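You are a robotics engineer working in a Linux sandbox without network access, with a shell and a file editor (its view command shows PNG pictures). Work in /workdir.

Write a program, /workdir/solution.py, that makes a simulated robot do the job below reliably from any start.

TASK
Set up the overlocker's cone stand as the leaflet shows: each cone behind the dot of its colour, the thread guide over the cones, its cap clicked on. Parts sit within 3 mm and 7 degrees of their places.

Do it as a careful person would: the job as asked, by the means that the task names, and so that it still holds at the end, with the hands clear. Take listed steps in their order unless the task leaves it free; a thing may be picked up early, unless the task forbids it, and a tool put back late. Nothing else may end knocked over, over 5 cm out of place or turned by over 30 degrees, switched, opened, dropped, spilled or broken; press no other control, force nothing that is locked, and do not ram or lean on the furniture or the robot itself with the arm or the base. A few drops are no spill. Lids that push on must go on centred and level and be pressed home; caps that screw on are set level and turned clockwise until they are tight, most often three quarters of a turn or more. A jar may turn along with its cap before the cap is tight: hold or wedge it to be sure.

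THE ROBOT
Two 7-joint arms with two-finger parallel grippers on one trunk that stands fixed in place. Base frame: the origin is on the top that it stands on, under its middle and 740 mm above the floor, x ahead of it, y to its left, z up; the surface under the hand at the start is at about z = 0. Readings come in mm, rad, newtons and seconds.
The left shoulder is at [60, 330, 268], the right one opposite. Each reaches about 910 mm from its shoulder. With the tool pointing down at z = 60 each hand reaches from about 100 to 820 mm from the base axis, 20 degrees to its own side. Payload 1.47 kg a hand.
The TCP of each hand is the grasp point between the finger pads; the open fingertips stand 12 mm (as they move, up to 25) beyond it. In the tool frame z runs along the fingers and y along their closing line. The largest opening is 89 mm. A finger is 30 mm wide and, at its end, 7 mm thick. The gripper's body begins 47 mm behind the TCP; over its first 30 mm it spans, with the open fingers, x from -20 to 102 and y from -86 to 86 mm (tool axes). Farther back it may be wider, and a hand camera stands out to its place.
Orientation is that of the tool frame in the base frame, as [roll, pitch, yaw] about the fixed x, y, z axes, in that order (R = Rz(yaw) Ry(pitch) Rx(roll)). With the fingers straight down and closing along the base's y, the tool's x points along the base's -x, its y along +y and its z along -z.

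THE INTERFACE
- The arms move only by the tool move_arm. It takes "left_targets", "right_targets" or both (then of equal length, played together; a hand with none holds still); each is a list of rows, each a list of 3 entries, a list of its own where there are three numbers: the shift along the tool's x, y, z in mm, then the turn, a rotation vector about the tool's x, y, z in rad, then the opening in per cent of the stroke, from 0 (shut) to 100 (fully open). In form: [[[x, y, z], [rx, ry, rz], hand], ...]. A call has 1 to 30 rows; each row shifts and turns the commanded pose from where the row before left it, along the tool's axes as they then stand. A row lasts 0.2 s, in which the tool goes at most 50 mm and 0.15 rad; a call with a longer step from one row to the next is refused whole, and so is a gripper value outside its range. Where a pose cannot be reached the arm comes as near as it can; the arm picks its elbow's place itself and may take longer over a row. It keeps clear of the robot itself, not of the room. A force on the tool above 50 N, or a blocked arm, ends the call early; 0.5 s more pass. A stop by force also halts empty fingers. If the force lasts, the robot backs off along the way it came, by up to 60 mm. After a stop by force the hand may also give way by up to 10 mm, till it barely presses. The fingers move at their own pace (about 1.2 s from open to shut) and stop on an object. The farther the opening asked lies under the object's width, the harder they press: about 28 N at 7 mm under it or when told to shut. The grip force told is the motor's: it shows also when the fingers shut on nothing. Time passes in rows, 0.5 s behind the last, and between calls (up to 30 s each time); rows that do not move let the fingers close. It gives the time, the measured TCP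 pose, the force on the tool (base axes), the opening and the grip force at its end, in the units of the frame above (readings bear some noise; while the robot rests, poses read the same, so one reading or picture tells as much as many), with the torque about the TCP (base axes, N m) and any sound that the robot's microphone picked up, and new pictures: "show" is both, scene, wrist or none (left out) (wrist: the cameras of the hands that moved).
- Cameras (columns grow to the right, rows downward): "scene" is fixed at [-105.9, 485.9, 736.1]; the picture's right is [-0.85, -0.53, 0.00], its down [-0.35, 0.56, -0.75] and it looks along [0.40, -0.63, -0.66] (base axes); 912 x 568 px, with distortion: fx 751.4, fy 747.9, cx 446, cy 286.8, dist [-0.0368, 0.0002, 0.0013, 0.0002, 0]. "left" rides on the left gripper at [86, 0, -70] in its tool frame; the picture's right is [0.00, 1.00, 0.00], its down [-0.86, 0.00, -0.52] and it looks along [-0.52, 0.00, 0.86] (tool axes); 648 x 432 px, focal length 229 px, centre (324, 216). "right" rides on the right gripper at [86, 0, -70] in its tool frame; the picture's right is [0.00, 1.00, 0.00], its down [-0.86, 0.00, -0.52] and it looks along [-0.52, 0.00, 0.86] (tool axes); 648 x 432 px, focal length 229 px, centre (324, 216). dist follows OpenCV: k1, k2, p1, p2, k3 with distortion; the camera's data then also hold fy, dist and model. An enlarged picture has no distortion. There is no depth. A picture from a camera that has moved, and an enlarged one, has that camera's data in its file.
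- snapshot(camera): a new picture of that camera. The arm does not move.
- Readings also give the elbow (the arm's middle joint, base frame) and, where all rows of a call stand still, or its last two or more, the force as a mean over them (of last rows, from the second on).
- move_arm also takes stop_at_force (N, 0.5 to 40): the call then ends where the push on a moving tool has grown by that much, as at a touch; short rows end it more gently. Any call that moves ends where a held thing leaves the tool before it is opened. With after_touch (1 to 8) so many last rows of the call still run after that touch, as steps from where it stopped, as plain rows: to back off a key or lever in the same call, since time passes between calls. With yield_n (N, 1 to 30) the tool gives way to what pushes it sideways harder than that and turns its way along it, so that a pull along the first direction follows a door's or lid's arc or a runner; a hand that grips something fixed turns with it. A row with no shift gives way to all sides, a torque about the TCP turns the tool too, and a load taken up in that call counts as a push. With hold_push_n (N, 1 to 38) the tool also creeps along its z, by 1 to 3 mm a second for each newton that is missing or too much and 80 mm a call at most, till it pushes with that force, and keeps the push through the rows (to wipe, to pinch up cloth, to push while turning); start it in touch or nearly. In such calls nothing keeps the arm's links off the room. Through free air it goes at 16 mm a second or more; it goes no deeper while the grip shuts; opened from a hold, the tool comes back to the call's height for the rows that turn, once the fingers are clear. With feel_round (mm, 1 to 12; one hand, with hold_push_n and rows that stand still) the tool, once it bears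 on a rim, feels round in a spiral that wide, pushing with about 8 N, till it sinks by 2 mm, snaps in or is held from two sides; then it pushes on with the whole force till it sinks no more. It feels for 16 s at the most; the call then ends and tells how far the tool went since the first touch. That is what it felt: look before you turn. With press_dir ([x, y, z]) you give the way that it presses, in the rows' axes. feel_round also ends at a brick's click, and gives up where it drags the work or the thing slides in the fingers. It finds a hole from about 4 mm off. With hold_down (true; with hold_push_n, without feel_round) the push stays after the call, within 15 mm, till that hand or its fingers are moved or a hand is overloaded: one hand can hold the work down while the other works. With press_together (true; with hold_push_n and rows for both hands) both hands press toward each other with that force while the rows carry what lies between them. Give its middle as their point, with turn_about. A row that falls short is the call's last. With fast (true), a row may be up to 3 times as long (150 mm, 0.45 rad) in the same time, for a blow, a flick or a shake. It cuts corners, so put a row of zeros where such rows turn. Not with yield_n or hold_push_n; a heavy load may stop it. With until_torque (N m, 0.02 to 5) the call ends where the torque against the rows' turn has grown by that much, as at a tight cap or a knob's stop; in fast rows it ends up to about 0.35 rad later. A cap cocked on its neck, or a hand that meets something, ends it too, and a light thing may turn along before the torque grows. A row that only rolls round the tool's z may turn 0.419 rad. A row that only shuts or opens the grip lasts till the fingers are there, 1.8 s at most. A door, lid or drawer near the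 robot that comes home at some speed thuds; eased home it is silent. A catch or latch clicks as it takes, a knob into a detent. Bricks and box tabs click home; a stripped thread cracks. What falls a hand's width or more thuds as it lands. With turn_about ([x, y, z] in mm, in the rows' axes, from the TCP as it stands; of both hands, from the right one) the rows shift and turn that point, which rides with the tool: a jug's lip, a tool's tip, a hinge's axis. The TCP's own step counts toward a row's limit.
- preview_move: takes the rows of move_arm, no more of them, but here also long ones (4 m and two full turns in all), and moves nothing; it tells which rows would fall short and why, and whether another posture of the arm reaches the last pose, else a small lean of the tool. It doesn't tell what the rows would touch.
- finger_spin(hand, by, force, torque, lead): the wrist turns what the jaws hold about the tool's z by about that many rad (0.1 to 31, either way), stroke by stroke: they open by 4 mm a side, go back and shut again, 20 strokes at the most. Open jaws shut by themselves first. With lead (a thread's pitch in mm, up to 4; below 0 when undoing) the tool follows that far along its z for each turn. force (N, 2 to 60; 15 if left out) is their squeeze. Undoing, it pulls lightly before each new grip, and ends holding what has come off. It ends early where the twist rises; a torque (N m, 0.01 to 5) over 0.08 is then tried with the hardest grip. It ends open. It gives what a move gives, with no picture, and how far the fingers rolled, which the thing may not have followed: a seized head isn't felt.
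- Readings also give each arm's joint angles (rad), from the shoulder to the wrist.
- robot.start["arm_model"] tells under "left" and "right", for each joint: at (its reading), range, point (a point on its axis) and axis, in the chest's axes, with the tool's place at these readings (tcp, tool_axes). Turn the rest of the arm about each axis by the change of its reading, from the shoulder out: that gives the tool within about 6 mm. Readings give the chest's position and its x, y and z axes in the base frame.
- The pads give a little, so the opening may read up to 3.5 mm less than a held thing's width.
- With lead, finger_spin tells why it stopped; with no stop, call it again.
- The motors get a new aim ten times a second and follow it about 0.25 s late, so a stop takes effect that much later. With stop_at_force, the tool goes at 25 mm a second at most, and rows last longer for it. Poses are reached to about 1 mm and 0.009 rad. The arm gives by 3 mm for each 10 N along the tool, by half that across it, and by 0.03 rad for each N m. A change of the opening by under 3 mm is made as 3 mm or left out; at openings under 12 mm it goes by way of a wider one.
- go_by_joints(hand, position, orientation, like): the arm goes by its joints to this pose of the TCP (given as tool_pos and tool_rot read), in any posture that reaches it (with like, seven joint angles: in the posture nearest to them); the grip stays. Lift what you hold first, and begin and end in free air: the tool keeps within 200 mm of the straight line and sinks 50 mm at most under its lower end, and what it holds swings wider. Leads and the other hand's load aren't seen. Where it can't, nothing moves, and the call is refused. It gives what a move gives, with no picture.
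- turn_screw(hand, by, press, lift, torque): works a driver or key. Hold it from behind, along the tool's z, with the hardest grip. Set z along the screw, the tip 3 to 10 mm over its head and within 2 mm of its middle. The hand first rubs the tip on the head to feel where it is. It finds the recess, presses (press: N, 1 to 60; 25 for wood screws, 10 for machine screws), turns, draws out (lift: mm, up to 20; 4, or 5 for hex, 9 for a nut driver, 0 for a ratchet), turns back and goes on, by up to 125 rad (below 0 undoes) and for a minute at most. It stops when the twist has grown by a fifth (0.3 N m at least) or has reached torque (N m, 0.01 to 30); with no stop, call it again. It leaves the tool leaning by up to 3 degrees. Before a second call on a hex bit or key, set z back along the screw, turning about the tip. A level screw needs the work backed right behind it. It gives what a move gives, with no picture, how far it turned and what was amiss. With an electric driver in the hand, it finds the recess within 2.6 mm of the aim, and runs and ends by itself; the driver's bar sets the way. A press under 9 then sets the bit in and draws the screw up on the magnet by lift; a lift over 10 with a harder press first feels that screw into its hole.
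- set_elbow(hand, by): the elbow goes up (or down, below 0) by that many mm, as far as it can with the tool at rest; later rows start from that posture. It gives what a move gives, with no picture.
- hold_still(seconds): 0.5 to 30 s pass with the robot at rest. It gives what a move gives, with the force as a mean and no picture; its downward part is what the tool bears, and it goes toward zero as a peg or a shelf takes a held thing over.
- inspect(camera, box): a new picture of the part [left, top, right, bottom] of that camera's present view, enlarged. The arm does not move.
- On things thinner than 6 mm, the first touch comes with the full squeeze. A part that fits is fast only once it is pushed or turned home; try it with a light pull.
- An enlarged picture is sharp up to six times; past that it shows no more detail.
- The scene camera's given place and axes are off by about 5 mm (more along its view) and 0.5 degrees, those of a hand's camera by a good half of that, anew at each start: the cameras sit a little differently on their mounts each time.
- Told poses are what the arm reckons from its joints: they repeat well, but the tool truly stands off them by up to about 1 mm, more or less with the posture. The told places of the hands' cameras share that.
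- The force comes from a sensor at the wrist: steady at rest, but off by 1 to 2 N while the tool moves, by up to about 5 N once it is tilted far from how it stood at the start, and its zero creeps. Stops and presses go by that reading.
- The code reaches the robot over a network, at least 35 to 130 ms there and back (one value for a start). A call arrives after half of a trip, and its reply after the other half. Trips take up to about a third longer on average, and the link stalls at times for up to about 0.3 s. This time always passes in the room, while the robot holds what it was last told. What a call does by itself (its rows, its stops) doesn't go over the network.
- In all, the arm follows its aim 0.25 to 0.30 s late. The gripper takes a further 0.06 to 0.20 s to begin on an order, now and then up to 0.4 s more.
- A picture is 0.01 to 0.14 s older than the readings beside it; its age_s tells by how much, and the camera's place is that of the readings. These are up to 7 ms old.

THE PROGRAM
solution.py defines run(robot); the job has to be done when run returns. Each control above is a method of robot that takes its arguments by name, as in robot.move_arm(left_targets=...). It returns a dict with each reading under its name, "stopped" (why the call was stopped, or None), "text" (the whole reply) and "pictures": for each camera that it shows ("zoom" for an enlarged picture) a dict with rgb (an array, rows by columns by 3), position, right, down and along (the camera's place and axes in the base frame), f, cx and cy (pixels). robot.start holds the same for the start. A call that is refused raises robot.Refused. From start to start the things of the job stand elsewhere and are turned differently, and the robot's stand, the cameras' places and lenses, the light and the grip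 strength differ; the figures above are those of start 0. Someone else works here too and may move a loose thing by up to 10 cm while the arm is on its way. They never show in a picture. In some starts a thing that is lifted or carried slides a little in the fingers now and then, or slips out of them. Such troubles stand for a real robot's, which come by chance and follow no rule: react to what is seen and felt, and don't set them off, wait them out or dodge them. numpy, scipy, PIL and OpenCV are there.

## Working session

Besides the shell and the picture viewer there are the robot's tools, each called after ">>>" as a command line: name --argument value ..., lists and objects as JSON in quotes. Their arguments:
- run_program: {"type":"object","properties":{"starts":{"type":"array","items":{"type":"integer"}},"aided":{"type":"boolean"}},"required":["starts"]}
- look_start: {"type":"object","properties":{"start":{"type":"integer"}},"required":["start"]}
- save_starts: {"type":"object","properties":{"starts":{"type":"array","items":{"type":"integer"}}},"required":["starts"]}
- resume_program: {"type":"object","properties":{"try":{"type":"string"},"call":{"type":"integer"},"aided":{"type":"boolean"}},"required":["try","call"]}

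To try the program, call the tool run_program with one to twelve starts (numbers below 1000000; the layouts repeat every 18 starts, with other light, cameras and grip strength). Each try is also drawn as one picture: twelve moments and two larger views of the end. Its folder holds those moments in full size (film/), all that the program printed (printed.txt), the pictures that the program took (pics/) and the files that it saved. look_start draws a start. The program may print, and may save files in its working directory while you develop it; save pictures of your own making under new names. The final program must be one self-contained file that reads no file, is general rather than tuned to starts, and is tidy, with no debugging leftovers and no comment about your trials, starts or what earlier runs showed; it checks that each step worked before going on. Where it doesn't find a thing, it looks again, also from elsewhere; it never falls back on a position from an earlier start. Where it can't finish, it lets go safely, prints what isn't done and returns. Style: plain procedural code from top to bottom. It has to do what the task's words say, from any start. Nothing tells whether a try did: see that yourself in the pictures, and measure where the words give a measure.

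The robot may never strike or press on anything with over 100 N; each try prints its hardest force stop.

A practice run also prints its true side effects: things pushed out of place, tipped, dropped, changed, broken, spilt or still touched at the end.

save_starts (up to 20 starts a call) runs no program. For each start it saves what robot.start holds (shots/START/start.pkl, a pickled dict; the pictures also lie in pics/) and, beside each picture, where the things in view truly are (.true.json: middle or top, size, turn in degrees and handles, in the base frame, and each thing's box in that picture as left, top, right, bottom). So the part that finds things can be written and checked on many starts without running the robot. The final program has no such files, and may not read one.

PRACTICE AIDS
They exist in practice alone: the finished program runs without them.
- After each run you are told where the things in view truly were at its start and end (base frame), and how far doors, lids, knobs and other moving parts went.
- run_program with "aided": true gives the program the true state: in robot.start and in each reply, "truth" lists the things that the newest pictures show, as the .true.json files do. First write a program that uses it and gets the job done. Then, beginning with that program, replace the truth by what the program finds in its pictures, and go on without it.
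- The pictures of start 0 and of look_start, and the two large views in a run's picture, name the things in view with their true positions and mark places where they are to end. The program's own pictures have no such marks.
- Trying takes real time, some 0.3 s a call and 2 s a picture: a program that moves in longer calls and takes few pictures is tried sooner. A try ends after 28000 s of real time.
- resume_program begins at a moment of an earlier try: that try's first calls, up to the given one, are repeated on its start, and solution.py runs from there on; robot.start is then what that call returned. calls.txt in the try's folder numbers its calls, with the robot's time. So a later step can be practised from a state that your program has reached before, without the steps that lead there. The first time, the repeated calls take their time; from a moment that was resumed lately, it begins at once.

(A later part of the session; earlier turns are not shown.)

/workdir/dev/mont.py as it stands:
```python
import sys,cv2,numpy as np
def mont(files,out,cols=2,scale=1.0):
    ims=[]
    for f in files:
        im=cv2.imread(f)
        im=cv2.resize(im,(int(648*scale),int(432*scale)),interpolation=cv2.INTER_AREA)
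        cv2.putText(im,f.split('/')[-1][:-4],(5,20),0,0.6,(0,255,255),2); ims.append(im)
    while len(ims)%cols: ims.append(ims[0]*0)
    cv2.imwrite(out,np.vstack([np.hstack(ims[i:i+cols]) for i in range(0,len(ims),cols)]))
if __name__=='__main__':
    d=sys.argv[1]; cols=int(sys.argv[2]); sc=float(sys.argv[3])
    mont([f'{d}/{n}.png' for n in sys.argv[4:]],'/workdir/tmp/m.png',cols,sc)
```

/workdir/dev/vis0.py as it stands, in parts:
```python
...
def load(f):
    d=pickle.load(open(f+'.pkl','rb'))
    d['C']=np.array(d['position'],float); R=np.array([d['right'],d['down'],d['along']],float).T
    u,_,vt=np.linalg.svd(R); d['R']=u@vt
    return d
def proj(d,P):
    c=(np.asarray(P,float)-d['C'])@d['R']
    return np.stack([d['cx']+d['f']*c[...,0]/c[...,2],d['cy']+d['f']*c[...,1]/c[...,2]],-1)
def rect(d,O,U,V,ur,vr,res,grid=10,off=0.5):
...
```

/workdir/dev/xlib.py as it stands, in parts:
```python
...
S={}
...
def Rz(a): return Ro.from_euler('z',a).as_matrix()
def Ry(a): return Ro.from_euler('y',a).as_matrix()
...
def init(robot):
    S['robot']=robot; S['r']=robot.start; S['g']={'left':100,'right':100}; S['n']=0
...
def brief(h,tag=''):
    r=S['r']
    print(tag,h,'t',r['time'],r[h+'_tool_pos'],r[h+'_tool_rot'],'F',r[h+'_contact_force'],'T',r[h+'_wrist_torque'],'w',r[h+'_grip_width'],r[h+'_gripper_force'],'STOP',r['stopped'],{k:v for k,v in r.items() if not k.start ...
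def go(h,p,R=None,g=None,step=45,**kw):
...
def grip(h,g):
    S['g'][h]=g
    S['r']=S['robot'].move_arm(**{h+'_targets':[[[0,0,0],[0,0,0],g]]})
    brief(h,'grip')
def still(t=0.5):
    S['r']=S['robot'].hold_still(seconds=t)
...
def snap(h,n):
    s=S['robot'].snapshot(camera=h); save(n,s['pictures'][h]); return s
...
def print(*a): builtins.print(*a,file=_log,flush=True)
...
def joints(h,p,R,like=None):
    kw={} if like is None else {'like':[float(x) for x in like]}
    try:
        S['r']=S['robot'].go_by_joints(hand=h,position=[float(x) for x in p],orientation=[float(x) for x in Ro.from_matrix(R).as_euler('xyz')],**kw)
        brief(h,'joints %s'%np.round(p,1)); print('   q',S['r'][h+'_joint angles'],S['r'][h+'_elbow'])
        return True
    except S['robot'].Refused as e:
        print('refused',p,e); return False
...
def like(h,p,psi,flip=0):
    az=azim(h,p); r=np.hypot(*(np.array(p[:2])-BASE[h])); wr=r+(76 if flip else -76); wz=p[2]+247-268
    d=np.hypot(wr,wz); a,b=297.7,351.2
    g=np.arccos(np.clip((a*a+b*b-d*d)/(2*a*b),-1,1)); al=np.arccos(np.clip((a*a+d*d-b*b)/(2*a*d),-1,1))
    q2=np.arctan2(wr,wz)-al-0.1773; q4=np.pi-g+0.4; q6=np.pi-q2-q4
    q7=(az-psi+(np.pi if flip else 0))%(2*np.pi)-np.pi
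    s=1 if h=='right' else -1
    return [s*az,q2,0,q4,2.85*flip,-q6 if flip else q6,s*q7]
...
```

View /workdir/tmp/m.png

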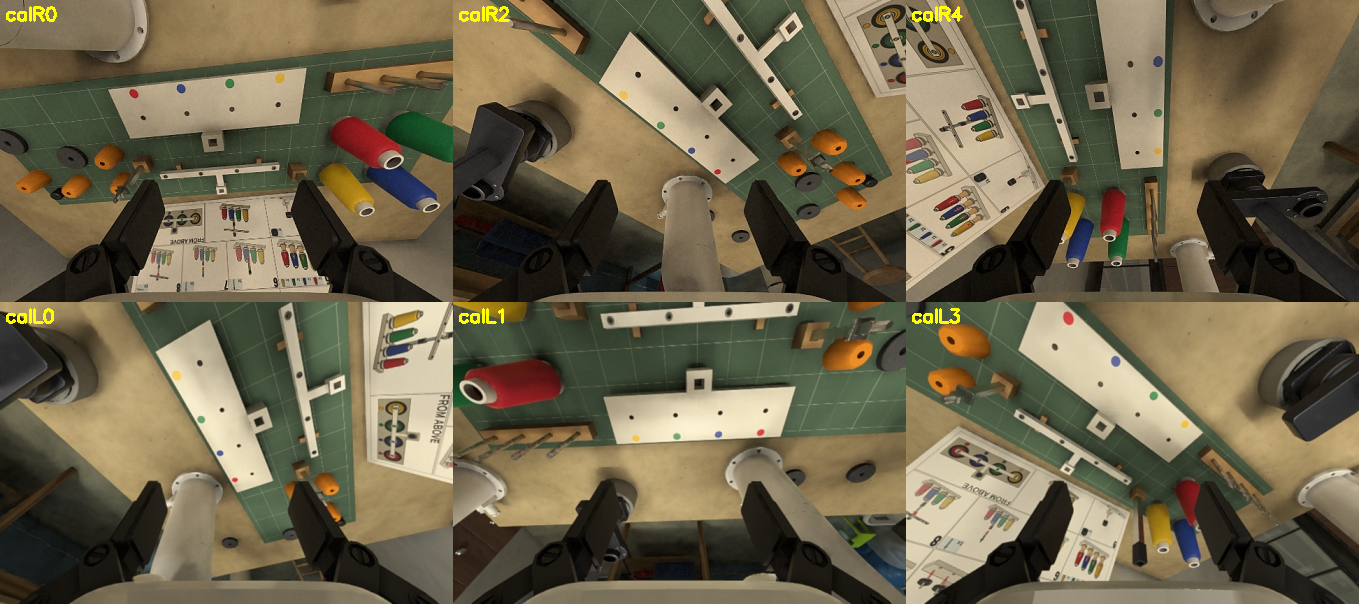

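```bash
cd /workdir/dev; cat > cal0.py <<'E'
from vis0 import *
from scipy.optimize import least_squares
np.set_printoptions(precision=3,suppress=True,linewidth=150)
def centre(d,P,rad):
    P=np.array(P,float)
    for it in range(4):
        res=0.2;r=rad+(7 if it<2 else 3.5)
        im=rect(d,P,(1,0,0),(0,1,0),(-r,r+.01),(-r,r+.01),res,0).astype(float)
        n=im.shape[0]; g=(np.arange(n)*res-r); X,Y=np.meshgrid(g,g); rr=np.hypot(X,Y)
        bg=np.median(im[(rr>r-1.5)&(rr<r)],0); dd=np.linalg.norm(im-bg,axis=2)
        top=np.percentile(dd[rr<rad+3],85)
        w=((dd>top*0.5)&(rr<r)).astype(np.uint8)
        n_,lab,st,ce=cv2.connectedComponentsWithStats(w)
        if n_<2: return None,0
        k=1+np.argmin(np.hypot(*(ce[1:]*res-r).T)+100*(st[1:,4]<300)); w=lab==k
        P=P+[X[w].mean(),Y[w].mean(),0]
    return P,np.sqrt(w.sum()*res*res/np.pi)
def fix(d,e):
    d=dict(d); d['C']=d['C']+d['R']@e[:3]; d['R']=d['R']@Ro.from_rotvec(e[3:6]).as_matrix(); return d
def model(x):
    # x0,y0,z,yaw,pitch,dotoff
    L=np.array([[dx,k*x[4],0] for dx in (0,-x[5]) for k in (-1.5,-.5,.5,1.5)])
    return L@Ro.from_euler('z',x[3]).as_matrix().T+x[:3]
if __name__=='__main__':
  for names in ([f'006_start0/calR{i}' for i in range(5)]+['003_start0/plate','003_start0/thin','003_start0/top'],[f'006_start0/calR{i}' for i in range(5)],[f'006_start0/calL{i}' for i in range(4)]):
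    ds=[load('../runs/'+n) for n in names]
    x=np.r_[204,-200,29,0,80,42,np.zeros(6)]
    for it in range(2):
        obs=[];rads=[]
        for i,d in enumerate(ds):
            dd=fix(d,x[6:])
            for k,P in enumerate(model(x)):
                u=proj(dd,P)
                if not(15<u[0]<633 and 15<u[1]<255): continue
                Q,r=centre(dd,P,4.5 if k<4 else 7)
                if Q is None or abs(r-(4.5 if k<4 else 7))>1: continue
                obs.append((i,k,proj(dd,Q))); rads.append((k<4,r))
        def res(x):
            M=model(x); F=[fix(d,x[6:]) for d in ds]
            return np.r_[np.concatenate([proj(F[i],M[k])-u for i,k,u in obs]),x[6:9]*0.02]
        s=least_squares(res,x,loss='soft_l1',f_scale=0.3); x=s.x
    print(x,len(obs),np.sqrt(np.mean(s.fun**2)),np.mean([r for a,r in rads if a]),np.mean([r for a,r in rads if not a]))
    r=s.fun[:-3].reshape(-1,2); I=np.array([o[0] for o in obs]); print([ (r[I==i].mean(0).round(2),r[I==i].std(0).round(2)) for i in range(len(ds))])
E
python3 cal0.py
```

```text
[ 207.521 -199.325   29.845   -0.003   75.954   40.002   -0.438    1.515    7.443    0.001   -0.003    0.001] 60 0.17239685192921408 4.146294226300257 6.856614783995752
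[(array([-0.25, -0.06]), array([0.09, 0.1 ])), (array([-0.1 ,  0.11]), array([0.1 , 0.09])), (array([ 0.05, -0.04]), array([0.08, 0.11])), (array([ 0.07, -0.13]), array([0.13, 0.04])), (array([0.02, 0.33]), array([0.14, 0.21])), (array([0.16, 0.07]), array([0.15, 0.07])), (array([ 0.  , -0.03]), array([0.23, 0.13])), (array([ 0.04, -0.13]), array([0.05, 0.03]))]
[ 211.868 -201.52    11.114    0.137   81.753   42.967  -12.749   -3.681    3.445   -0.004    0.069   -0.12 ] 38 0.13905870319776378 4.440322114711534 7.349801928010615
[(array([-0.15, -0.06]), array([0.03, 0.04])), (array([0.03, 0.04]), array([0.05, 0.07])), (array([ 0.08, -0.08]), array([0.07, 0.1 ])), (array([-0.03, -0.03]), array([0.11, 0.1 ])), (array([0.12, 0.24]), array([0.09, 0.2 ]))]
[ 205.193 -199.394   18.259   -0.03    77.207   40.69     0.414   -5.421    8.159   -0.008   -0.01     0.022] 31 0.12276610667364052 3.943431892246028 6.6567034849768625
[(array([ 0.06, -0.01]), array([0.05, 0.14])), (array([-0.05,  0.11]), array([0.06, 0.1 ])), (array([-0.01, -0.09]), array([0.02, 0.1 ])), (array([-0.01, -0.04]), array([0.11, 0.17]))]
```

```bash
cd /workdir; cat > dev/x5.py <<'E'
def run(robot):
    init(robot)
    h='left'; p=[330,520,320]; joints(h,p,Rz(-0.8)@D,like(h,p,-0.8))
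    for h in ('right','left'):
        V=[([280,-200,230],-3.1,0),([280,-200,230],-1.6,0),([280,-200,230],-4.6,0),([300,-120,230],-0.1,0),([300,-240,230],-1,0),([300,-100,230],-1.6,0),([200,-150,230],-3.1,0),
           ([240,-180,330],-3.1,0),([240,-180,330],-1.5,0),([270,-200,130],-3.1,0),([205,-150,130],-3.1,0),([205,-150,130],-1.57,0),([260,-200,200],-3.1,0.4),([260,-200,200],-1.6,0.4),([260,-200,200],-4.7,0.4),([300,-200,200],-3.1,-0.3)]
        for i,(p,psi,t) in enumerate(V):
            if i in (9,12): go(h,np.array(p)+[0,0,0] if i==12 else [270,-200,230])
            if i==9: joints(h,[270,-200,230],Rz(psi)@D,like(h,[270,-200,230],psi)); go(h,p)
            elif i in (10,11): go(h,p,Rz(psi)@D)
            elif not joints(h,p,Rz(psi)@Ry(t)@D,like(h,p,psi)): continue
            snap(h,'cal%s%d'%(h[0],i))
        if h=='right':
            p=[240,-200,230]; joints(h,p,Rz(-1.5)@D,like(h,p,-1.5,1)); snap(h,'calf0')
            p=[240,-200,230]; joints(h,p,Rz(-0.1)@D,like(h,p,-0.1,1)); snap(h,'calf1')
            p=[240,-200,230]; joints(h,p,Rz(2.5)@D,like(h,p,2.5,1)); snap(h,'calf2')
        p=[215,-190,230]; joints(h,p,Rz(-3.1)@D,like(h,p,-3.1,h=='right' and 0)); grip(h,0); go(h,[215,-170,80])
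        go(h,[215,-170,40],stop_at_force=3); still(); brief(h,'touch'); print(S['r']['text'])
        S['r']=robot.move_arm(**{h+'_targets':[[[0,0,-10],[0,0,0],0]]}); brief(h,'up10')
        go(h,[215,-170,230],g=100)
        if h=='right': p=[330,-520,320]; joints(h,p,Rz(-2)@D,like(h,p,-2))
E
cat dev/xlib.py dev/x5.py > solution.py
```

```text
(no output)
```

>>> run_program --starts '[0]'

```text
start 0: the program ran to its end; ended at 154 s after 92 calls; force stops 1, the hardest at 50 N; side effects: none; picture: runs/007_start0/film.png
truly, at the start (base frame, mm): spool pin middle [182.0, 173.0, 59.0], turned -90.0 degrees; felt cushion middle [29.0, -429.0, 5.0], turned -20.0 degrees; cone holder middle [282.0, -415.0, 28.0], turned -90.0 degrees; yellow overlock cone middle [372.0, 45.0, 65.0], turned -90.0 degrees; spool pin middle [182.0, 121.0, 59.0], turned -90.0 degrees; felt cushion middle [38.0, -582.0, 5.0], turned 135.0 degrees; cone holder middle [327.0, -611.0, 28.0], turned -95.0 degrees; green overlock cone middle [272.0, 145.0, 65.0], turned -90.0 degrees; spool pin middle [182.0, 69.0, 59.0], turned -90.0 degrees; felt cushion middle [235.0, -604.0, 14.0], turned -71.0 degrees; cone holder middle [353.0, -419.0, 28.0], turned -76.0 degrees; blue overlock cone middle [372.0, 145.0, 65.0], turned -90.0 degrees; spool pin middle [182.0, 17.0, 59.0], turned -90.0 degrees; felt cushion middle [282.0, -503.0, 14.0], turned -90.0 degrees; cone holder middle [350.0, -526.0, 28.0], turned -109.0 degrees; red overlock cone middle [272.0, 45.0, 65.0], turned -90.0 degrees
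truly, at the end (base frame, mm): spool pin middle [182.0, 173.0, 59.0], turned -90.0 degrees; felt cushion middle [29.0, -429.0, 5.0], turned -20.0 degrees; cone holder middle [282.0, -415.0, 28.0], turned -90.0 degrees; yellow overlock cone middle [372.0, 45.0, 65.0], turned -90.0 degrees; spool pin middle [182.0, 121.0, 59.0], turned -90.0 degrees; felt cushion middle [38.0, -582.0, 5.0], turned 135.0 degrees; cone holder middle [327.0, -611.0, 28.0], turned -95.0 degrees; green overlock cone middle [272.0, 145.0, 65.0], turned -90.0 degrees; spool pin middle [182.0, 69.0, 59.0], turned -90.0 degrees; felt cushion middle [235.0, -604.0, 14.0], turned -71.0 degrees; cone holder middle [353.0, -419.0, 28.0], turned -76.0 degrees; blue overlock cone middle [372.0, 145.0, 65.0], turned -90.0 degrees; spool pin middle [182.0, 17.0, 59.0], turned -90.0 degrees; felt cushion middle [282.0, -503.0, 14.0], turned -90.0 degrees; cone holder middle [350.0, -526.0, 28.0], turned -109.0 degrees; red overlock cone middle [272.0, 45.0, 65.0], turned -90.0 degrees
```

```bash
cd /workdir; d=$(ls -d runs/* | tail -1); echo $d; grep -E 'refused|touch|up10|215|STOP [^N]|topped' $d/log.txt | cut -c1-220; ls $d/*.png | wc -l
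```

```text
runs/007_start0
   q [0.536, -1.073, -0.284, 2.953, 0.134, 1.084, -1.215] [-133.0, -462.1, 452.1]
joints [ 215 -190  230] right t 75.8 [215.3, -190.4, 230.0] [3.14, -0.002, 0.045] F [0.0, 0.2, -0.3] T [-0.02, 0.0, 0.0] w 88.8 0.0 STOP None {}
grip right t 77.9 [215.3, -189.9, 230.1] [3.14, 0.0, 0.045] F [0.1, 0.1, -0.3] T [0.0, 0.0, 0.0] w 0.0 21.0 STOP None {}
go [ 215. -170.   80.] right t 79.6 [214.6, -170.0, 80.2] [3.138, 0.0, 0.045] F [-0.1, -0.1, 0.1] T [0.0, 0.0, -0.01] w 0.0 20.8 STOP None {}
go [ 215. -170.   40.] right t 81.7 [215.1, -169.8, 56.1] [3.138, 0.0, 0.045] F [-0.6, -1.0, 2.5] T [-0.03, -0.01, -0.02] w 9.6 0.1 STOP stopped in row 1 (right hand): the force on the tool passed its limit at 50 N (the 
touch right t 82.8 [215.1, -169.7, 56.0] [3.138, 0.0, 0.045] F [0.5, 0.4, 1.2] T [0.02, 0.01, 0.01] w 5.9 0.1 STOP None {'stops so far': '1, the hardest at 50 N'}
right_tool_pos: [215.1, -169.7, 56.0]
up10 right t 84.3 [215.1, -169.6, 65.3] [3.138, 0.0, 0.045] F [0.2, 0.1, -0.4] T [-0.01, 0.03, 0.0] w 0.0 22.8 STOP None {'stops so far': '1, the hardest at 50 N'}
go [ 215. -170.  230.] right t 85.9 [215.2, -170.3, 230.4] [3.14, -0.005, 0.045] F [0.0, 0.0, -0.2] T [0.0, 0.0, -0.02] w 88.8 0.3 STOP None {'stops so far': '1, the hardest at 50 N'}
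joints [ 215 -190  230] left t 144.3 [215.3, -189.4, 229.6] [3.141, -0.002, 0.044] F [-0.3, 0.2, -0.2] T [-0.01, -0.05, -0.01] w 88.8 0.2 STOP None {'stops so far': '1, the hardest at 50 N'}
   q [1.255, 0.241, 0.03, 1.735, -0.01, 1.166, 1.33] [96.0, 215.0, 540.1]
go [ 215. -170.   80.] left t 148.1 [214.8, -169.6, 80.1] [-3.14, -0.004, 0.04] F [0.0, 0.0, -0.3] T [0.0, 0.0, -0.01] w 0.0 22.8 STOP None {'stops so far': '1, the hardest at 50 N'}
go [ 215. -170.   40.] left t 150.1 [214.4, -169.9, 55.8] [-3.14, -0.002, 0.04] F [0.1, 0.6, 0.7] T [-0.03, 0.03, 0.0] w 0.0 22.3 STOP stopped in row 1 (left hand): the force on the tool changed by as much as was asked; 
touch left t 151.3 [214.4, -169.9, 55.8] [-3.14, -0.004, 0.04] F [-0.2, 0.2, 0.4] T [0.01, -0.04, 0.0] w 0.0 22.9 STOP None {'stops so far': '1, the hardest at 50 N'}
up10 left t 152.2 [214.6, -170.0, 66.0] [3.142, -0.004, 0.04] F [-0.1, -0.1, -0.5] T [0.03, -0.04, 0.0] w 0.0 22.6 STOP None {'stops so far': '1, the hardest at 50 N'}
go [ 215. -170.  230.] left t 153.8 [215.0, -169.7, 229.3] [3.142, 0.004, 0.042] F [0.0, 0.0, 0.1] T [0.02, -0.01, 0.01] w 88.4 0.5 STOP None {'stops so far': '1, the hardest at 50 N'}
36
```

```bash
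cd /workdir/dev; grep -A0 -E 'passed its limit|changed by' ../runs/007_start0/log.txt | cut -c130-520; cat > cal1.py <<'E'
from cal0 import *
import glob
def fix(d,e):
    d=dict(d); d['C']=d['C']+d['R']@e[:3]; d['R']=d['R']@Ro.from_rotvec(e[3:6]).as_matrix(); d['f']=d['f']*(1+e[6]); return d
for h,ff in (('r',0),('r',1),('l',0),('l',1)):
    names=[f'cal{h}{i}' for i in range(16)]+(['calf0','calf1','calf2'] if h=='r' else [])
    ds=[load('../runs/007_start0/'+n) for n in names]
    x=np.r_[207,-200,31,0,76,40,np.zeros(7)]
    for it in range(3):
        obs=[];rads=[]
        for i,d in enumerate(ds):
            dd=fix(d,x[6:])
            for k,P in enumerate(model(x)):
                u=proj(dd,P)
                if not(15<u[0]<633 and 15<u[1]<255): continue
                Q,r=centre(dd,P,4.3 if k<4 else 7)
                if Q is None or abs(r-(4.3 if k<4 else 7))>1: continue
                obs.append((i,k,proj(dd,Q),Q)); rads.append((k<4,r))
        def res(x):
            M=model(x); F=[fix(d,x[6:]) for d in ds]
            return np.r_[np.concatenate([proj(F[i],M[k])-u for i,k,u,_ in obs]),x[6:9]*0.02,x[12]*(1 if ff else 1e4)]
        s=least_squares(res,x,loss='soft_l1',f_scale=0.3); x=s.x
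    print(h,x[:6],x[6:9],x[9:]*1000,len(obs),np.sqrt(np.mean(s.fun**2)),np.mean([r for a,r in rads if a]),np.mean([r for a,r in rads if not a]))
    M=model(x); r=np.array([o[3]-M[o[1]] for o in obs])[:,:2]; I=np.array([o[0] for o in obs])
    if not ff: print(' '.join('%d:%s'%(i,r[I==i].mean(0).round(2)) for i in range(len(ds)) if (I==i).any())); pickle.dump(x[6:],open(f'../tmp/he0{h}.pkl','wb'))
E
python3 cal1.py
```

```text
.1 STOP stopped in row 1 (right hand): the force on the tool passed its limit at 50 N (the readings are from after the stop); the commanded pose is now the measured one {'stops so far': '1, the hardest at 50 N', 'stopped in row 1 (right hand)': 'the force on the tool passed its limit at 50 N (the readings are from after the stop); the commanded pose is now the measured one'}

 STOP stopped in row 1 (left hand): the force on the tool changed by as much as was asked; the commanded pose now lies on the row's line, as far along as the tool got {'stops so far': '1, the hardest at 50 N', 'stopped in row 1 (left hand)': "the force on the tool changed by as much as was asked; the commanded pose now lies on the row's line, as far along as the tool got"}
r [ 207.282 -199.134   29.004    0.001   76.18    40.181] [-0.93   0.436  7.037] [-1.882 -0.633 -2.044  0.   ] 119 0.5433003849043816 4.1377970796613175 6.871226151284002
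0:[0.13 0.19] 1:[ 0.17 -0.01] 2:[0.16 0.3 ] 3:[0.04 0.1 ] 4:[0.12 0.35] 5:[0.05 0.15] 6:[0.12 0.21] 7:[0.34 0.34] 8:[0.52 0.47] 9:[-0.74  0.51] 10:[ 0.01 -0.05] 11:[ 0.03 -0.11] 13:[0.17 0.04] 14:[0.03 0.21] 15:[-0.28 -0.3 ] 16:[-1.27 -1.5 ] 17:[-1.16 -1.37] 18:[-1.42 -1.01]
r [ 207.285 -199.13    28.991    0.001   76.177   40.182] [-0.918  0.467  6.723] [-1.727 -0.686 -2.041  1.536] 119 0.5416638600303 4.136803792756565 6.870226750112069
l [ 205.933 -199.216   31.583   -0.      76.004   40.053] [-1.947  0.403  1.212] [-6.899  4.923 -2.958  0.001] 95 0.14666137169874588 3.907398803293705 6.572321782419265
0:[-0.03  0.06] 1:[-0.06  0.04] 2:[-0.07  0.05] 3:[-0.01  0.22] 4:[-0.15 -0.07] 5:[0.15 0.17] 6:[-0.14  0.12] 7:[0.07 0.35] 8:[0.1  0.06] 9:[-0.18 -0.14] 10:[ 0.09 -0.13] 11:[-0.1  -0.24] 13:[ 0.02 -0.07] 14:[ 0.05 -0.1 ] 15:[-0.01  0.09]
l [ 205.943 -199.219   31.59    -0.      75.99    40.055] [-1.935  0.449  0.693] [-6.699  4.9   -3.065  2.377] 95 0.14233840821266003 3.9067879458180816 6.570553442619593
```

```bash
cd /workdir/dev; sed -i "s/+(\['calf0','calf1','calf2'\] if h=='r' else \[\])//" cal1.py; python3 cal1.py | grep -E '^[rl] '; python3 - <<'E'
import json,glob
seen={}
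for f in glob.glob('/workdir/shots/*/pics/*.true.json'):
    for t in json.load(open(f))['things']:
        if t['name'] not in seen and not t['tilt']: seen[t['name']]=1; print(f.split('/')[3],{k:v for k,v in t.items() if k!='box'})
E
cat > meas.py <<'E'
from cal0 import *
HE={h:pickle.load(open(f'../tmp/he0{h}.pkl','rb')) for h in 'rl'}
def ld(n,h): return fix(load('../runs/'+n),HE[h])
def top(n,h,x,y,z,half,res,grid=5):
    return rect(ld(n,h),(x,y,z),(0,-1,0),(-1,0,0),(-half,half),(-half,half),res,grid)
def front(n,h,x,y,z,U,half,res,grid=5):
    return rect(ld(n,h),(x,y,z),U,(0,0,-1),(-half,half),(-half,half),res,grid)
E
python3 - <<'E'
from meas import *
for n,h,pts in [('003_start0/sock','r',[(44,9),(160,9),(45,124),(160,124),(242,205)]),('003_start0/plateA','r',[(56,124),(89,124),(349,124),(382,124),(507,262)])]:
    d=ld(n,h)
    for z in (31,45,49,55):
        print(n,z,[(d['C']+(r:=d['R']@[(u+.5-d['cx'])/d['f'],(v+.5-d['cy'])/d['f'],1])*(z-d['C'][2])/r[2])[:2].round(1) for u,v in pts])
# triangulate hand-picked points
def tri(obs):
    A=np.zeros((3,3));b=np.zeros(3)
    for n,h,u,v in obs:
        d=ld(n,h); r=d['R']@[(u+.5-d['cx'])/d['f'],(v+.5-d['cy'])/d['f'],1]; r/=np.linalg.norm(r); M=np.eye(3)-np.outer(r,r); A+=M;b+=M@d['C']
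    return np.linalg.solve(A,b)
print('sock',tri([('003_start0/sock','r',242,205),('003_start0/thin','r',268,85)]))
print('gsock',tri([('003_start0/guideS','r',188,337),('003_start0/thin','r',452,117),('003_start0/thickA','l',427,192)]))
print('eye',tri([('003_start0/guideA','r',145,192),('003_start0/thin','r',381,45)]),tri([('003_start0/thinB','r',472,29),('003_start0/thickA','l',261,402),('003_start0/plate','r',158,318)]))
E
```

```text
r [ 207.499 -198.987   29.406    0.002   76.061   40.097] [-0.917  0.374  7.104] [-2.317 -0.694 -2.506  0.   ] 95 0.15862560603543988 4.1255819759627235 6.855456623670099
r [ 207.499 -198.987   29.403    0.002   76.062   40.097] [-0.912  0.383  7.047] [-2.275 -0.711 -2.509  0.283] 95 0.1582485716509896 4.125317797892615 6.855229405841255
l [ 205.933 -199.216   31.583   -0.      76.004   40.053] [-1.947  0.403  1.212] [-6.899  4.923 -2.958  0.001] 95 0.14666137169874588 3.907398803293705 6.572321782419265
l [ 205.943 -199.219   31.59    -0.      75.99    40.055] [-1.935  0.449  0.693] [-6.699  4.9   -3.065  2.377] 95 0.14233840821266003 3.9067879458180816 6.570553442619593
3 {'name': 'spool pin', 'centre': [232.0, 173.0, 59.0], 'size': [8.0, 8.0, 100.0], 'yaw': -90.0, 'tilt': 0, 'foot_top_z': [9.0, 109.0]}
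3 {'name': 'felt cushion', 'centre': [253.0, -477.0, 14.0], 'size': [54.0, 54.0, 10.0], 'yaw': -4.0, 'tilt': 0, 'foot_top_z': [9.0, 19.0]}
3 {'name': 'cone holder', 'centre': [326.0, -431.0, 28.0], 'size': [42.0, 42.0, 38.0], 'yaw': -76.0, 'tilt': 0, 'foot_top_z': [9.0, 47.0]}
3 {'name': 'yellow overlock cone', 'centre': [422.0, 45.0, 65.0], 'size': [58.0, 58.0, 112.0], 'yaw': -90.0, 'tilt': 0, 'foot_top_z': [9.0, 121.0]}
3 {'name': 'green overlock cone', 'centre': [322.0, 145.0, 65.0], 'size': [58.0, 58.0, 112.0], 'yaw': -90.0, 'tilt': 0, 'foot_top_z': [9.0, 121.0]}
3 {'name': 'blue overlock cone', 'centre': [422.0, 145.0, 65.0], 'size': [58.0, 58.0, 112.0], 'yaw': -90.0, 'tilt': 0, 'foot_top_z': [9.0, 121.0]}
3 {'name': 'red overlock cone', 'centre': [322.0, 45.0, 65.0], 'size': [58.0, 58.0, 112.0], 'yaw': -90.0, 'tilt': 0, 'foot_top_z': [9.0, 121.0]}
17 {'name': 'thick mast', 'centre': [407.0, -35.0, 92.0], 'size': [18.0, 18.0, 165.0], 'yaw': -90.0, 'tilt': 0, 'foot_top_z': [9.0, 174.0]}
2 {'name': 'thin mast', 'centre': [357.0, -205.0, 66.0], 'size': [18.0, 18.0, 114.0], 'yaw': -90.0, 'tilt': 0, 'foot_top_z': [9.0, 123.0]}
003_start0/sock 31 [array([ 250.8, -210.1]), array([ 250.7, -193.9]), array([ 266.9, -210. ]), array([ 266.9, -193.9]), array([ 278.3, -182.4])]
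003_start0/sock 45 [array([ 250. , -207.3]), array([ 249.9, -192.2]), array([ 264.9, -207.2]), array([ 264.9, -192.3]), array([ 275.5, -181.6])]
003_start0/sock 49 [array([ 249.7, -206.5]), array([ 249.7, -191.8]), array([ 264.4, -206.4]), array([ 264.3, -191.8]), array([ 274.7, -181.4])]
003_start0/sock 55 [array([ 249.4, -205.3]), array([ 249.3, -191.1]), array([ 263.5, -205.2]), array([ 263.5, -191.1]), array([ 273.5, -181. ])]
003_start0/plateA 31 [array([ 207.4, -165.8]), array([ 207.4, -157.3]), array([207.1, -90.2]), array([207.1, -81.7]), array([242.6, -48.2])]
003_start0/plateA 45 [array([ 209.8, -166.2]), array([ 209.7, -158.3]), array([209.5, -96.1]), array([209.5, -88.2]), array([242.4, -57.2])]
003_start0/plateA 49 [array([ 210.4, -166.3]), array([ 210.4, -158.6]), array([210.2, -97.8]), array([210.2, -90.1]), array([242.3, -59.8])]
003_start0/plateA 55 [array([ 211.5, -166.5]), array([ 211.4, -159. ]), array([ 211.2, -100.4]), array([211.2, -92.9]), array([242.2, -63.6])]
sock [ 274.538 -181.186   49.736]
gsock [ 386.478 -198.639   35.023]
eye [ 337.911 -161.055   28.582] [ 336.387 -311.361   32.132]
```

```bash
cd /workdir
cat > dev/xlib2.py <<'E'
import builtins, pickle
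import numpy as np, cv2
from scipy.spatial.transform import Rotation as Ro
_log=open('log.txt','w')
def print(*a): builtins.print(*a,file=_log,flush=True)
np.set_printoptions(precision=2,suppress=True,linewidth=170)
D=np.diag([-1.,1,-1]); S={}; AIM={}; G={'left':100,'right':100}
CAMP=np.array([86.,0,-70]); _a=np.arctan2(0.518,0.8554)
CAMR=np.array([[0,1,0],[-np.cos(_a),0,-np.sin(_a)],[-np.sin(_a),0,np.cos(_a)]]).T
def Rz(a): return Ro.from_euler('z',a).as_matrix()
def Ry(a): return Ro.from_euler('y',a).as_matrix()
def Rx(a): return Ro.from_euler('x',a).as_matrix()
def init(robot):
    S['robot']=robot; S['r']=robot.start
    for h in G: AIM[h]=pose(h)
def pose(h):
    r=S['r']
    return np.array(r[h+'_tool_pos'],float), Ro.from_euler('xyz',r[h+'_tool_rot']).as_matrix()
def brief(h,tag=''):
    r=S['r']
    print(tag,h[0],r['time'],r[h+'_tool_pos'],'F',r[h+'_contact_force'],'T',r[h+'_wrist_torque'],'w',r[h+'_grip_width'],r[h+'_gripper_force'],(r['stopped'] or '')[:110],{k:v for k,v in r.items() if not k.startswith(('left_','right_','chest','stop','right joints','left joints')) and k not in('time','text','pictures','truth','arm_model')} or '')
def go(h,p,R=None,g=None,step=45,**kw):
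    p=np.array(p,float); p0,R0=AIM[h]
    if R is None: R=R0
    if g is not None: G[h]=g
    rv=Ro.from_matrix(R0.T@R).as_rotvec()
    n=int(max(np.linalg.norm(p-p0)/step,np.linalg.norm(rv)/0.14)-1e-6)+1
    rows=[];Rc=R0
    for i in range(n):
        rows.append([[float(x) for x in Rc.T@(p-p0)/n],[float(x) for x in rv/n],G[h]]); Rc=Rc@Ro.from_rotvec(rv/n).as_matrix()
    AIM[h]=(p,R)
    for i in range(0,n,30):
        S['r']=S['robot'].move_arm(**{h+'_targets':rows[i:i+30]},**kw)
        if S['r']['stopped']:
            pm,Rm=pose(h)
            if "row's line" in S['r']['stopped']:
                u=(p-p0)/np.linalg.norm(p-p0); AIM[h]=(p0+u*((pm-p0)@u),R)
            else: AIM[h]=(pm,Rm)
            break
    brief(h,'go %s'%np.round(p,1))
    return S['r']['stopped']
def dz(h,d,**kw): return go(h,AIM[h][0]+[0,0,d],**kw)
def push(h,f,n=5,**kw):
    S['r']=S['robot'].move_arm(**{h+'_targets':[[[0,0,0],[0,0,0],G[h]]]*n},hold_push_n=f,**kw); brief(h,'push %s %s'%(f,kw)); AIM[h]=pose(h)
def grip(h,g):
    G[h]=g
    S['r']=S['robot'].move_arm(**{h+'_targets':[[[0,0,0],[0,0,0],g]]})
    brief(h,'grip')
def still(t=0.5): S['r']=S['robot'].hold_still(seconds=t)
def save(n,p):
    cv2.imwrite(n+'.png',p['rgb'][...,::-1])
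    d=dict(p); d['r']={k:v for k,v in S['r'].items() if k not in('pictures','truth')}
    pickle.dump(d,open(n+'.pkl','wb'))
def snap(h,n):
    s=S['robot'].snapshot(camera=h); save(n,s['pictures'][h]); return s
def zoom(h,P,size,n):
    p,R=pose(h)
    c=(R@CAMR).T@(np.array(P,float)-p-R@CAMP)
    u,v=324+228.8*c[0]/c[2],216+228.8*c[1]/c[2]
    hh=min(216,max(36,228.8*size/2/c[2])); ww=hh*1.5
    u=np.clip(u,ww,648-ww); v=np.clip(v,hh,432-hh)
    s=S['robot'].inspect(camera=h,box=[int(u-ww),int(v-hh),int(u+ww),int(v+hh)])
    save(n,s['pictures']['zoom']); return s
BASE={'left':np.array([60.,330]),'right':np.array([60.,-330])}
def azim(h,p): return np.arctan2(p[1]-BASE[h][1],p[0]-BASE[h][0])
def like(h,p,R,flip=0):
    p=np.array(p,float); z=R[:,2]; w=p-247*z; az=azim(h,w); u=np.array([np.cos(az),np.sin(az),0])
    t=np.arctan2(-z@u,-z[2]); s=1 if flip else -1
    wr=np.hypot(*(w[:2]-BASE[h]))+s*76*np.cos(t); wz=w[2]-268-s*76*np.sin(t)
    d=np.hypot(wr,wz); a,b=297.7,351.2
    g=np.arccos(np.clip((a*a+b*b-d*d)/(2*a*b),-1,1)); al=np.arccos(np.clip((a*a+d*d-b*b)/(2*a*d),-1,1))
    q2=np.arctan2(wr,wz)-al-0.1773; q4=np.pi-g+0.4; q6=np.pi-q2-q4+t
    psi=np.arctan2(-R[0,1],R[1,1])
    q7=(az-psi+(np.pi if flip else 0))%(2*np.pi)-np.pi
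    s=1 if h=='right' else -1
    return [s*az,q2,0,q4,2.85*flip,-q6 if flip else q6,s*q7]
def joints(h,p,R,flip=0):
    if np.isscalar(R): R=Rz(R)@D
    try:
        S['r']=S['robot'].go_by_joints(hand=h,position=[float(x) for x in p],orientation=[float(x) for x in Ro.from_matrix(R).as_euler('xyz')],like=[float(x) for x in like(h,p,R,flip)])
        AIM[h]=(np.array(p,float),R) if not S['r']['stopped'] else pose(h)
        brief(h,'joints %s q %s'%(np.round(p,1),np.array(S['r'][h+'_joint angles'])))
        return True
    except S['robot'].Refused as e:
        print('REFUSED',p,e); return False
def truth(name):
    s=S['robot'].snapshot(camera='scene')
    print('TRUTH',[(t['centre'],t['tilt'],t['yaw']) for t in s.get('truth',[]) if name in t['name']])
def sideview(h,P,az,n,size=130,dist=170):
    "other hand's camera looks level at P from direction az"
    R=Rz(az+np.pi)@Ry(-0.9)@D
    p=np.array(P,float)-(R@CAMR)[:,2]*dist-R@CAMP
    if joints(h,p,R): zoom(h,P,size,n)
E
cat > dev/x6.py <<'E'
def run(robot):
    init(robot)
    joints('right',[330,-560,320],-2)
    h='left'
    for k,(off,mode) in enumerate([((0,0),'plain'),((1.0,0),'plain'),((2.5,0),'feel'),((0,-3),'feel')]):
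        P=np.array([182-.7,17+52*k+.5]); psi=-1.57 if k<2 else -2.4
        joints(h,[*P,260],psi,flip=int(k==3)); go(h,[*P,150],g=40)
        if k<1: zoom(h,[*P,60],130,'rack%d'%k)
        go(h,[*P,89],step=20); grip(h,0); dz(h,30,step=5); dz(h,150)
        H=np.array([206.0,-199.2+76*(k-1.5)])+off
        joints(h,[*H,260],-3.14); go(h,[*H,31+80+5])
        zoom(h,[*H,31],40,'pin%d'%k)
        st=dz(h,-12,step=1,stop_at_force=4)
        if st:
            zoom(h,[*H,31],40,'pinb%d'%k)
            push(h,12,feel_round=4)
        go(h,[*AIM[h][0][:2],85],step=1.5,stop_at_force=12)
        push(h,20)
        grip(h,40); dz(h,60,step=20); zoom(h,[*H,70],130,'pinc%d'%k); dz(h,110)
        truth('pin')
E
cat dev/xlib2.py dev/x6.py > solution.py
```

```text
(no output)
```

>>> run_program --starts '[0]' --aided true

```text
start 0: the program ran to its end; ended at 119 s after 72 calls; force stops 0; side effects: none; picture: runs/008_start0/film.png
truly, at the start (base frame, mm): spool pin middle [182.0, 173.0, 59.0], turned -90.0 degrees; felt cushion middle [29.0, -429.0, 5.0], turned -20.0 degrees; cone holder middle [282.0, -415.0, 28.0], turned -90.0 degrees; yellow overlock cone middle [372.0, 45.0, 65.0], turned -90.0 degrees; spool pin middle [182.0, 121.0, 59.0], turned -90.0 degrees; felt cushion middle [38.0, -582.0, 5.0], turned 135.0 degrees; cone holder middle [327.0, -611.0, 28.0], turned -95.0 degrees; green overlock cone middle [272.0, 145.0, 65.0], turned -90.0 degrees; spool pin middle [182.0, 69.0, 59.0], turned -90.0 degrees; felt cushion middle [235.0, -604.0, 14.0], turned -71.0 degrees; cone holder middle [353.0, -419.0, 28.0], turned -76.0 degrees; blue overlock cone middle [372.0, 145.0, 65.0], turned -90.0 degrees; spool pin middle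 [182.0, 17.0, 59.0], turned -90.0 degrees; felt cushion middle [282.0, -503.0, 14.0], turned -90.0 degrees; cone holder middle [350.0, -526.0, 28.0], turned -109.0 degrees; red overlock cone middle [272.0, 45.0, 65.0], turned -90.0 degrees
truly, at the end (base frame, mm): spool pin middle [237.0, 61.0, 13.0], turned -36.0 degrees; felt cushion middle [29.0, -429.0, 5.0], turned -20.0 degrees; cone holder middle [282.0, -415.0, 28.0], turned -90.0 degrees; yellow overlock cone middle [372.0, 45.0, 65.0], turned -90.0 degrees; spool pin middle [207.0, -162.0, 63.0], turned -134.0 degrees; felt cushion middle [38.0, -582.0, 5.0], turned 135.0 degrees; cone holder middle [327.0, -611.0, 28.0], turned -95.0 degrees; green overlock cone middle [272.0, 145.0, 65.0], turned -90.0 degrees; spool pin middle [207.0, -238.0, 63.0], turned -170.0 degrees; felt cushion middle [235.0, -604.0, 14.0], turned -71.0 degrees; cone holder middle [353.0, -419.0, 28.0], turned -76.0 degrees; blue overlock cone middle [372.0, 145.0, 65.0], turned -90.0 degrees; spool pin middle [207.0, -314.0, 63.0], turned 178.0 degrees; felt cushion middle [282.0, -503.0, 14.0], turned -90.0 degrees; cone holder middle [350.0, -526.0, 28.0], turned -109.0 degrees; red overlock cone middle [272.0, 45.0, 65.0], turned -90.0 degrees
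```

```bash
cd /workdir; d=$(ls -d runs/* | tail -1); echo $d; cut -c1-330 $d/log.txt | grep -v -E '^go \[.* (150|2[0-9][0-9]\.?[0-9]*)\.? *\]'
```

```text
runs/008_start0
joints [ 330 -560  320] q [-0.67 -0.42 -0.03  2.19 -0.01  1.38 -1.83] r 2.5 [329.1, -559.9, 319.8] F [-0.2, -0.3, 0.1] T [0.05, -0.03, 0.0] w 88.8 0.0  
joints [181.3  17.5 260. ] q [ 1.12 -0.48  0.07  2.41  0.03  1.22  2.74] l 9.1 [181.3, 17.5, 259.6] F [-0.1, 0.0, -0.2] T [0.01, -0.02, 0.0] w 88.8 0.1  
go [181.3  17.5  89. ] l 12.1 [180.9, 17.4, 88.9] F [0.0, 0.3, -0.4] T [-0.05, 0.01, 0.0] w 35.1 0.0  
grip l 13.6 [181.0, 17.3, 89.2] F [0.5, 0.1, -0.3] T [-0.03, -0.09, 0.0] w 8.1 27.7  
go [181.3  17.5 119. ] l 15.4 [181.1, 17.5, 119.6] F [0.2, 0.1, -0.5] T [-0.01, 0.02, 0.0] w 8.1 28.2  
joints [ 206.  -313.2  260. ] q [ 1.33  0.74  0.04  0.89 -0.02  1.51  1.36] l 19.5 [205.8, -313.3, 259.9] F [0.1, 0.0, -0.2] T [-0.01, 0.01, 0.01] w 8.1 27.9  
go [ 206.  -313.2  116. ] l 20.8 [206.0, -313.1, 189.5] F [-0.1, -0.1, -0.6] T [0.01, -0.02, 0.0] w 8.1 27.9  {'left hand out of reach, approached as far as the arm can': 'row 3 (row 3: the arm would meet the other arm; short by 36.0 mm and 0.0 rad)'}
go [ 206.  -313.2  104. ] l 24.1 [206.0, -313.1, 189.3] F [-0.1, 0.0, -0.5] T [-0.01, -0.01, 0.0] w 8.1 27.8  
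go [ 206.  -313.2   85. ] l 27.4 [206.0, -313.1, 189.3] F [0.0, -0.1, -0.6] T [0.01, -0.01, 0.0] w 8.1 28.4  
push 20 {} l 28.8 [206.1, -312.8, 188.3] F [-0.1, 0.1, -0.6] T [0.0, -0.01, 0.0] w 8.1 27.9  {'left hand out of reach, approached as far as the arm can': "row 1 (row 1: the arm would meet the robot's body; short by 0.0 mm and 0.0 rad)"}
grip l 30.3 [206.1, -312.9, 188.0] F [-0.5, 0.3, -0.3] T [-0.04, -0.07, 0.0] w 35.5 0.0  
go [ 206.1 -312.8  358.3] l 33.0 [205.4, -312.1, 308.1] F [-0.2, 0.2, -0.2] T [-0.03, -0.03, 0.0] w 35.5 0.0  {'left hand out of reach, approached as far as the arm can': 'row 2 (row 2: the arm is stretched; short by 13.0 mm and 0.0 rad)'}
TRUTH [([182.0, 173.0, 59.0], 0, -90.0), ([207.0, -314.0, 63.0], 0, 178.0)]
joints [181.3  69.5 260. ] q [ 1.07 -0.67  0.06  2.53  0.03  1.28  2.67] l 36.5 [181.1, 69.6, 259.4] F [-0.3, -0.2, -0.1] T [0.03, -0.05, 0.0] w 35.5 0.0  
go [181.3  69.5  89. ] l 39.3 [181.2, 70.2, 89.0] F [-0.2, 0.5, -0.3] T [-0.07, -0.04, 0.01] w 35.5 0.0  
grip l 41.0 [181.3, 70.0, 88.8] F [0.1, 0.1, -0.1] T [-0.01, -0.02, 0.01] w 8.1 27.5  
go [181.3  69.5 119. ] l 42.9 [181.5, 69.3, 118.7] F [-0.1, -0.1, -0.9] T [0.02, -0.01, 0.0] w 8.1 27.9  
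joints [ 207.  -237.2  260. ] q [ 1.28  0.38  0.04  1.45 -0.02  1.3   1.33] l 46.8 [207.2, -237.3, 259.5] F [-0.1, 0.7, -0.7] T [-0.09, -0.02, 0.01] w 8.1 27.7  
push 20 {} l 55.9 [207.2, -237.1, 241.2] F [-0.1, 0.8, -0.5] T [-0.12, -0.03, 0.0] w 8.1 28.0  {'left hand out of reach, approached as far as the arm can': "row 1 (row 1: the arm would meet the robot's body; short by 0.0 mm and 0.0 rad)"}
grip l 57.4 [207.3, -237.1, 240.8] F [-0.2, 0.9, 0.2] T [-0.14, -0.03, 0.0] w 35.5 0.1  
go [ 207.2 -237.1  301.2] l 58.9 [206.6, -236.9, 300.8] F [-0.3, 0.3, -0.8] T [-0.04, -0.04, 0.01] w 35.5 0.0  
go [ 207.2 -237.1  411.2] l 60.6 [206.9, -237.4, 411.3] F [0.5, 0.5, -0.7] T [-0.06, 0.06, 0.0] w 35.5 0.1  
TRUTH [([207.0, -238.0, 63.0], 0, -170.0), ([207.0, -314.0, 63.0], 0, 178.0)]
joints [181.3 121.5 260. ] q [ 0.99 -0.85  0.04  2.63  0.03  1.37  1.75] l 63.8 [181.0, 122.0, 259.7] F [-0.1, 0.3, -0.2] T [-0.05, -0.02, 0.0] w 35.5 0.1  
go [181.3 121.5  89. ] l 66.7 [181.3, 121.6, 89.3] F [-0.2, 0.3, 0.0] T [-0.04, -0.04, 0.0] w 35.5 0.0  
grip l 68.4 [181.3, 121.6, 89.3] F [0.2, -0.3, -0.3] T [-0.04, -0.04, 0.01] w 8.1 27.9  
go [181.3 121.5 119. ] l 70.3 [181.4, 121.8, 119.2] F [-0.3, 0.3, -0.7] T [-0.04, -0.06, 0.0] w 8.1 28.7  
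joints [ 208.5 -161.2  260. ] q [ 1.2   0.12  0.09  1.8  -0.01  1.21  1.29] l 73.8 [208.3, -161.6, 259.9] F [-0.5, 0.4, -0.8] T [-0.07, -0.07, 0.0] w 8.1 28.3  
go [ 208.5 -161.2  116. ] l 75.4 [208.4, -160.6, 116.3] F [0.0, 0.5, -0.9] T [-0.05, 0.0, 0.01] w 8.1 27.5  
go [ 208.5 -161.2  104. ] l 77.5 [208.6, -161.5, 111.2] F [0.1, 0.2, 0.1] T [-0.06, -0.01, 0.01] w 8.1 27.7 stopped in row 7 (left hand): the force on the tool changed by as much as was asked; the commanded pose now li 
push 12 {'feel_round': 4} l 83.1 [207.0, -161.9, 92.9] F [-0.4, 1.4, 1.0] T [-0.08, 0.03, 0.0] w 8.1 28.1 stopped in row 5 (left hand): it sank and bears again, or is held from two sides; the commanded pose is now th {'the left tool went since the first touch': [-1.7, 0.3, -18.1]}
go [ 207.  -161.9   85. ] l 85.2 [207.3, -162.3, 93.0] F [-0.4, 1.2, 0.5] T [-0.06, -0.02, 0.0] w 8.1 27.6 stopped in row 6 (left hand): the force on the tool changed by as much as was asked; the commanded pose now li 
push 20 {} l 86.8 [207.8, -163.3, 92.7] F [-2.2, 8.5, 19.7] T [0.47, 0.07, 0.01] w 8.1 27.5  
grip l 88.8 [207.7, -163.0, 92.7] F [0.0, 0.5, -0.3] T [-0.07, -0.02, -0.01] w 35.5 0.0  
go [ 207.8 -163.3  152.7] l 90.1 [207.1, -161.1, 141.4] F [0.4, 0.2, 0.0] T [-0.03, 0.05, -0.01] w 35.5 0.1  
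TRUTH [([207.0, -162.0, 63.0], 0, -134.0), ([207.0, -238.0, 63.0], 0, -170.0), ([207.0, -314.0, 63.0], 0, 178.0)]
joints [181.3 173.5 260. ] q [ 1.2  -0.44 -0.19  2.37  3.05 -1.21 -1.34] l 96.2 [181.2, 173.7, 260.2] F [-0.2, -0.1, -0.5] T [0.03, -0.04, 0.0] w 35.5 0.0  
go [181.3 173.5  89. ] l 99.0 [181.0, 174.1, 88.5] F [-0.1, 0.2, -0.1] T [-0.04, -0.03, 0.0] w 35.5 0.0  
grip l 100.7 [181.3, 173.7, 88.7] F [0.3, -0.3, -0.1] T [-0.06, -0.06, 0.0] w 8.1 27.9  
go [181.3 173.5 119. ] l 102.6 [181.7, 173.2, 119.0] F [-0.1, 0.3, -0.5] T [-0.04, -0.02, -0.01] w 8.1 28.2  
REFUSED [np.float64(206.0), np.float64(-88.19999999999999), 260] it found no way there; nothing moved
go [206.  -88.2 116. ] l 106.8 [195.7, 24.2, 183.3] F [-0.2, 0.4, -0.6] T [-0.05, -0.03, 0.0] w 8.1 28.1  {'left hand out of reach, approached as far as the arm can': 'row 5 (row 5: joint 1 at its end (1 is at the shoulder); short by 42.0 mm and 0.0 rad)'}
go [206.  -88.2 104. ] l 109.3 [197.5, 21.9, 177.2] F [0.4, 0.0, -0.4] T [0.01, 0.06, 0.0] w 8.1 27.8  {'left hand out of reach, approached as far as the arm can': 'row 8 (row 8: joint 1 at its end (1 is at the shoulder); short by 3.0 mm and 0.017 rad)'}
go [206.  -88.2  85. ] l 112.0 [199.9, 19.3, 167.8] F [0.2, 0.2, -0.3] T [-0.03, 0.02, 0.0] w 8.1 27.6  {'left hand out of reach, approached as far as the arm can': 'row 10 (row 10: joint 1 at its end (1 is at the shoulder); short by 3.0 mm and 0.017 rad)'}
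push 20 {} l 112.9 [200.4, 18.6, 163.6] F [0.0, 0.2, 0.0] T [-0.03, -0.02, 0.0] w 8.1 28.0  {'left hand out of reach, approached as far as the arm can': 'row 1 (row 1: joint 1 at its end (1 is at the shoulder); short by 0.0 mm and 0.0 rad)'}
grip l 115.2 [199.8, 19.8, 163.0] F [-0.2, 0.3, -0.2] T [-0.04, -0.05, -0.01] w 35.5 0.0  
go [200.4  18.6 333.6] l 118.8 [199.6, 18.9, 333.4] F [0.3, 0.3, -0.3] T [-0.04, 0.02, -0.01] w 35.5 0.2  
TRUTH [([237.0, 61.0, 13.0], 90, -36.0), ([207.0, -162.0, 63.0], 0, -134.0), ([207.0, -238.0, 63.0], 0, -170.0), ([207.0, -314.0, 63.0], 0, 178.0)]
```

```bash
cd /workdir; python3 dev/mont.py runs/008_start0 2 0.8 rack0 pin2 pinb2 pinc2; python3 -c "
import cv2,numpy as np,glob
m=cv2.imread('tmp/m.png'); f=cv2.imread(sorted(glob.glob('runs/008_start0/film/*'))[3]); print(f.shape)
f=cv2.resize(f,(int(f.shape[1]*m.shape[0]/f.shape[0]*.8),int(m.shape[0]*.8))); f=np.pad(f,((0,m.shape[0]-f.shape[0]),(0,0),(0,0)))
cv2.imwrite('tmp/m.png',np.hstack([m,f]))"
```

```text
(400, 640, 3)
```

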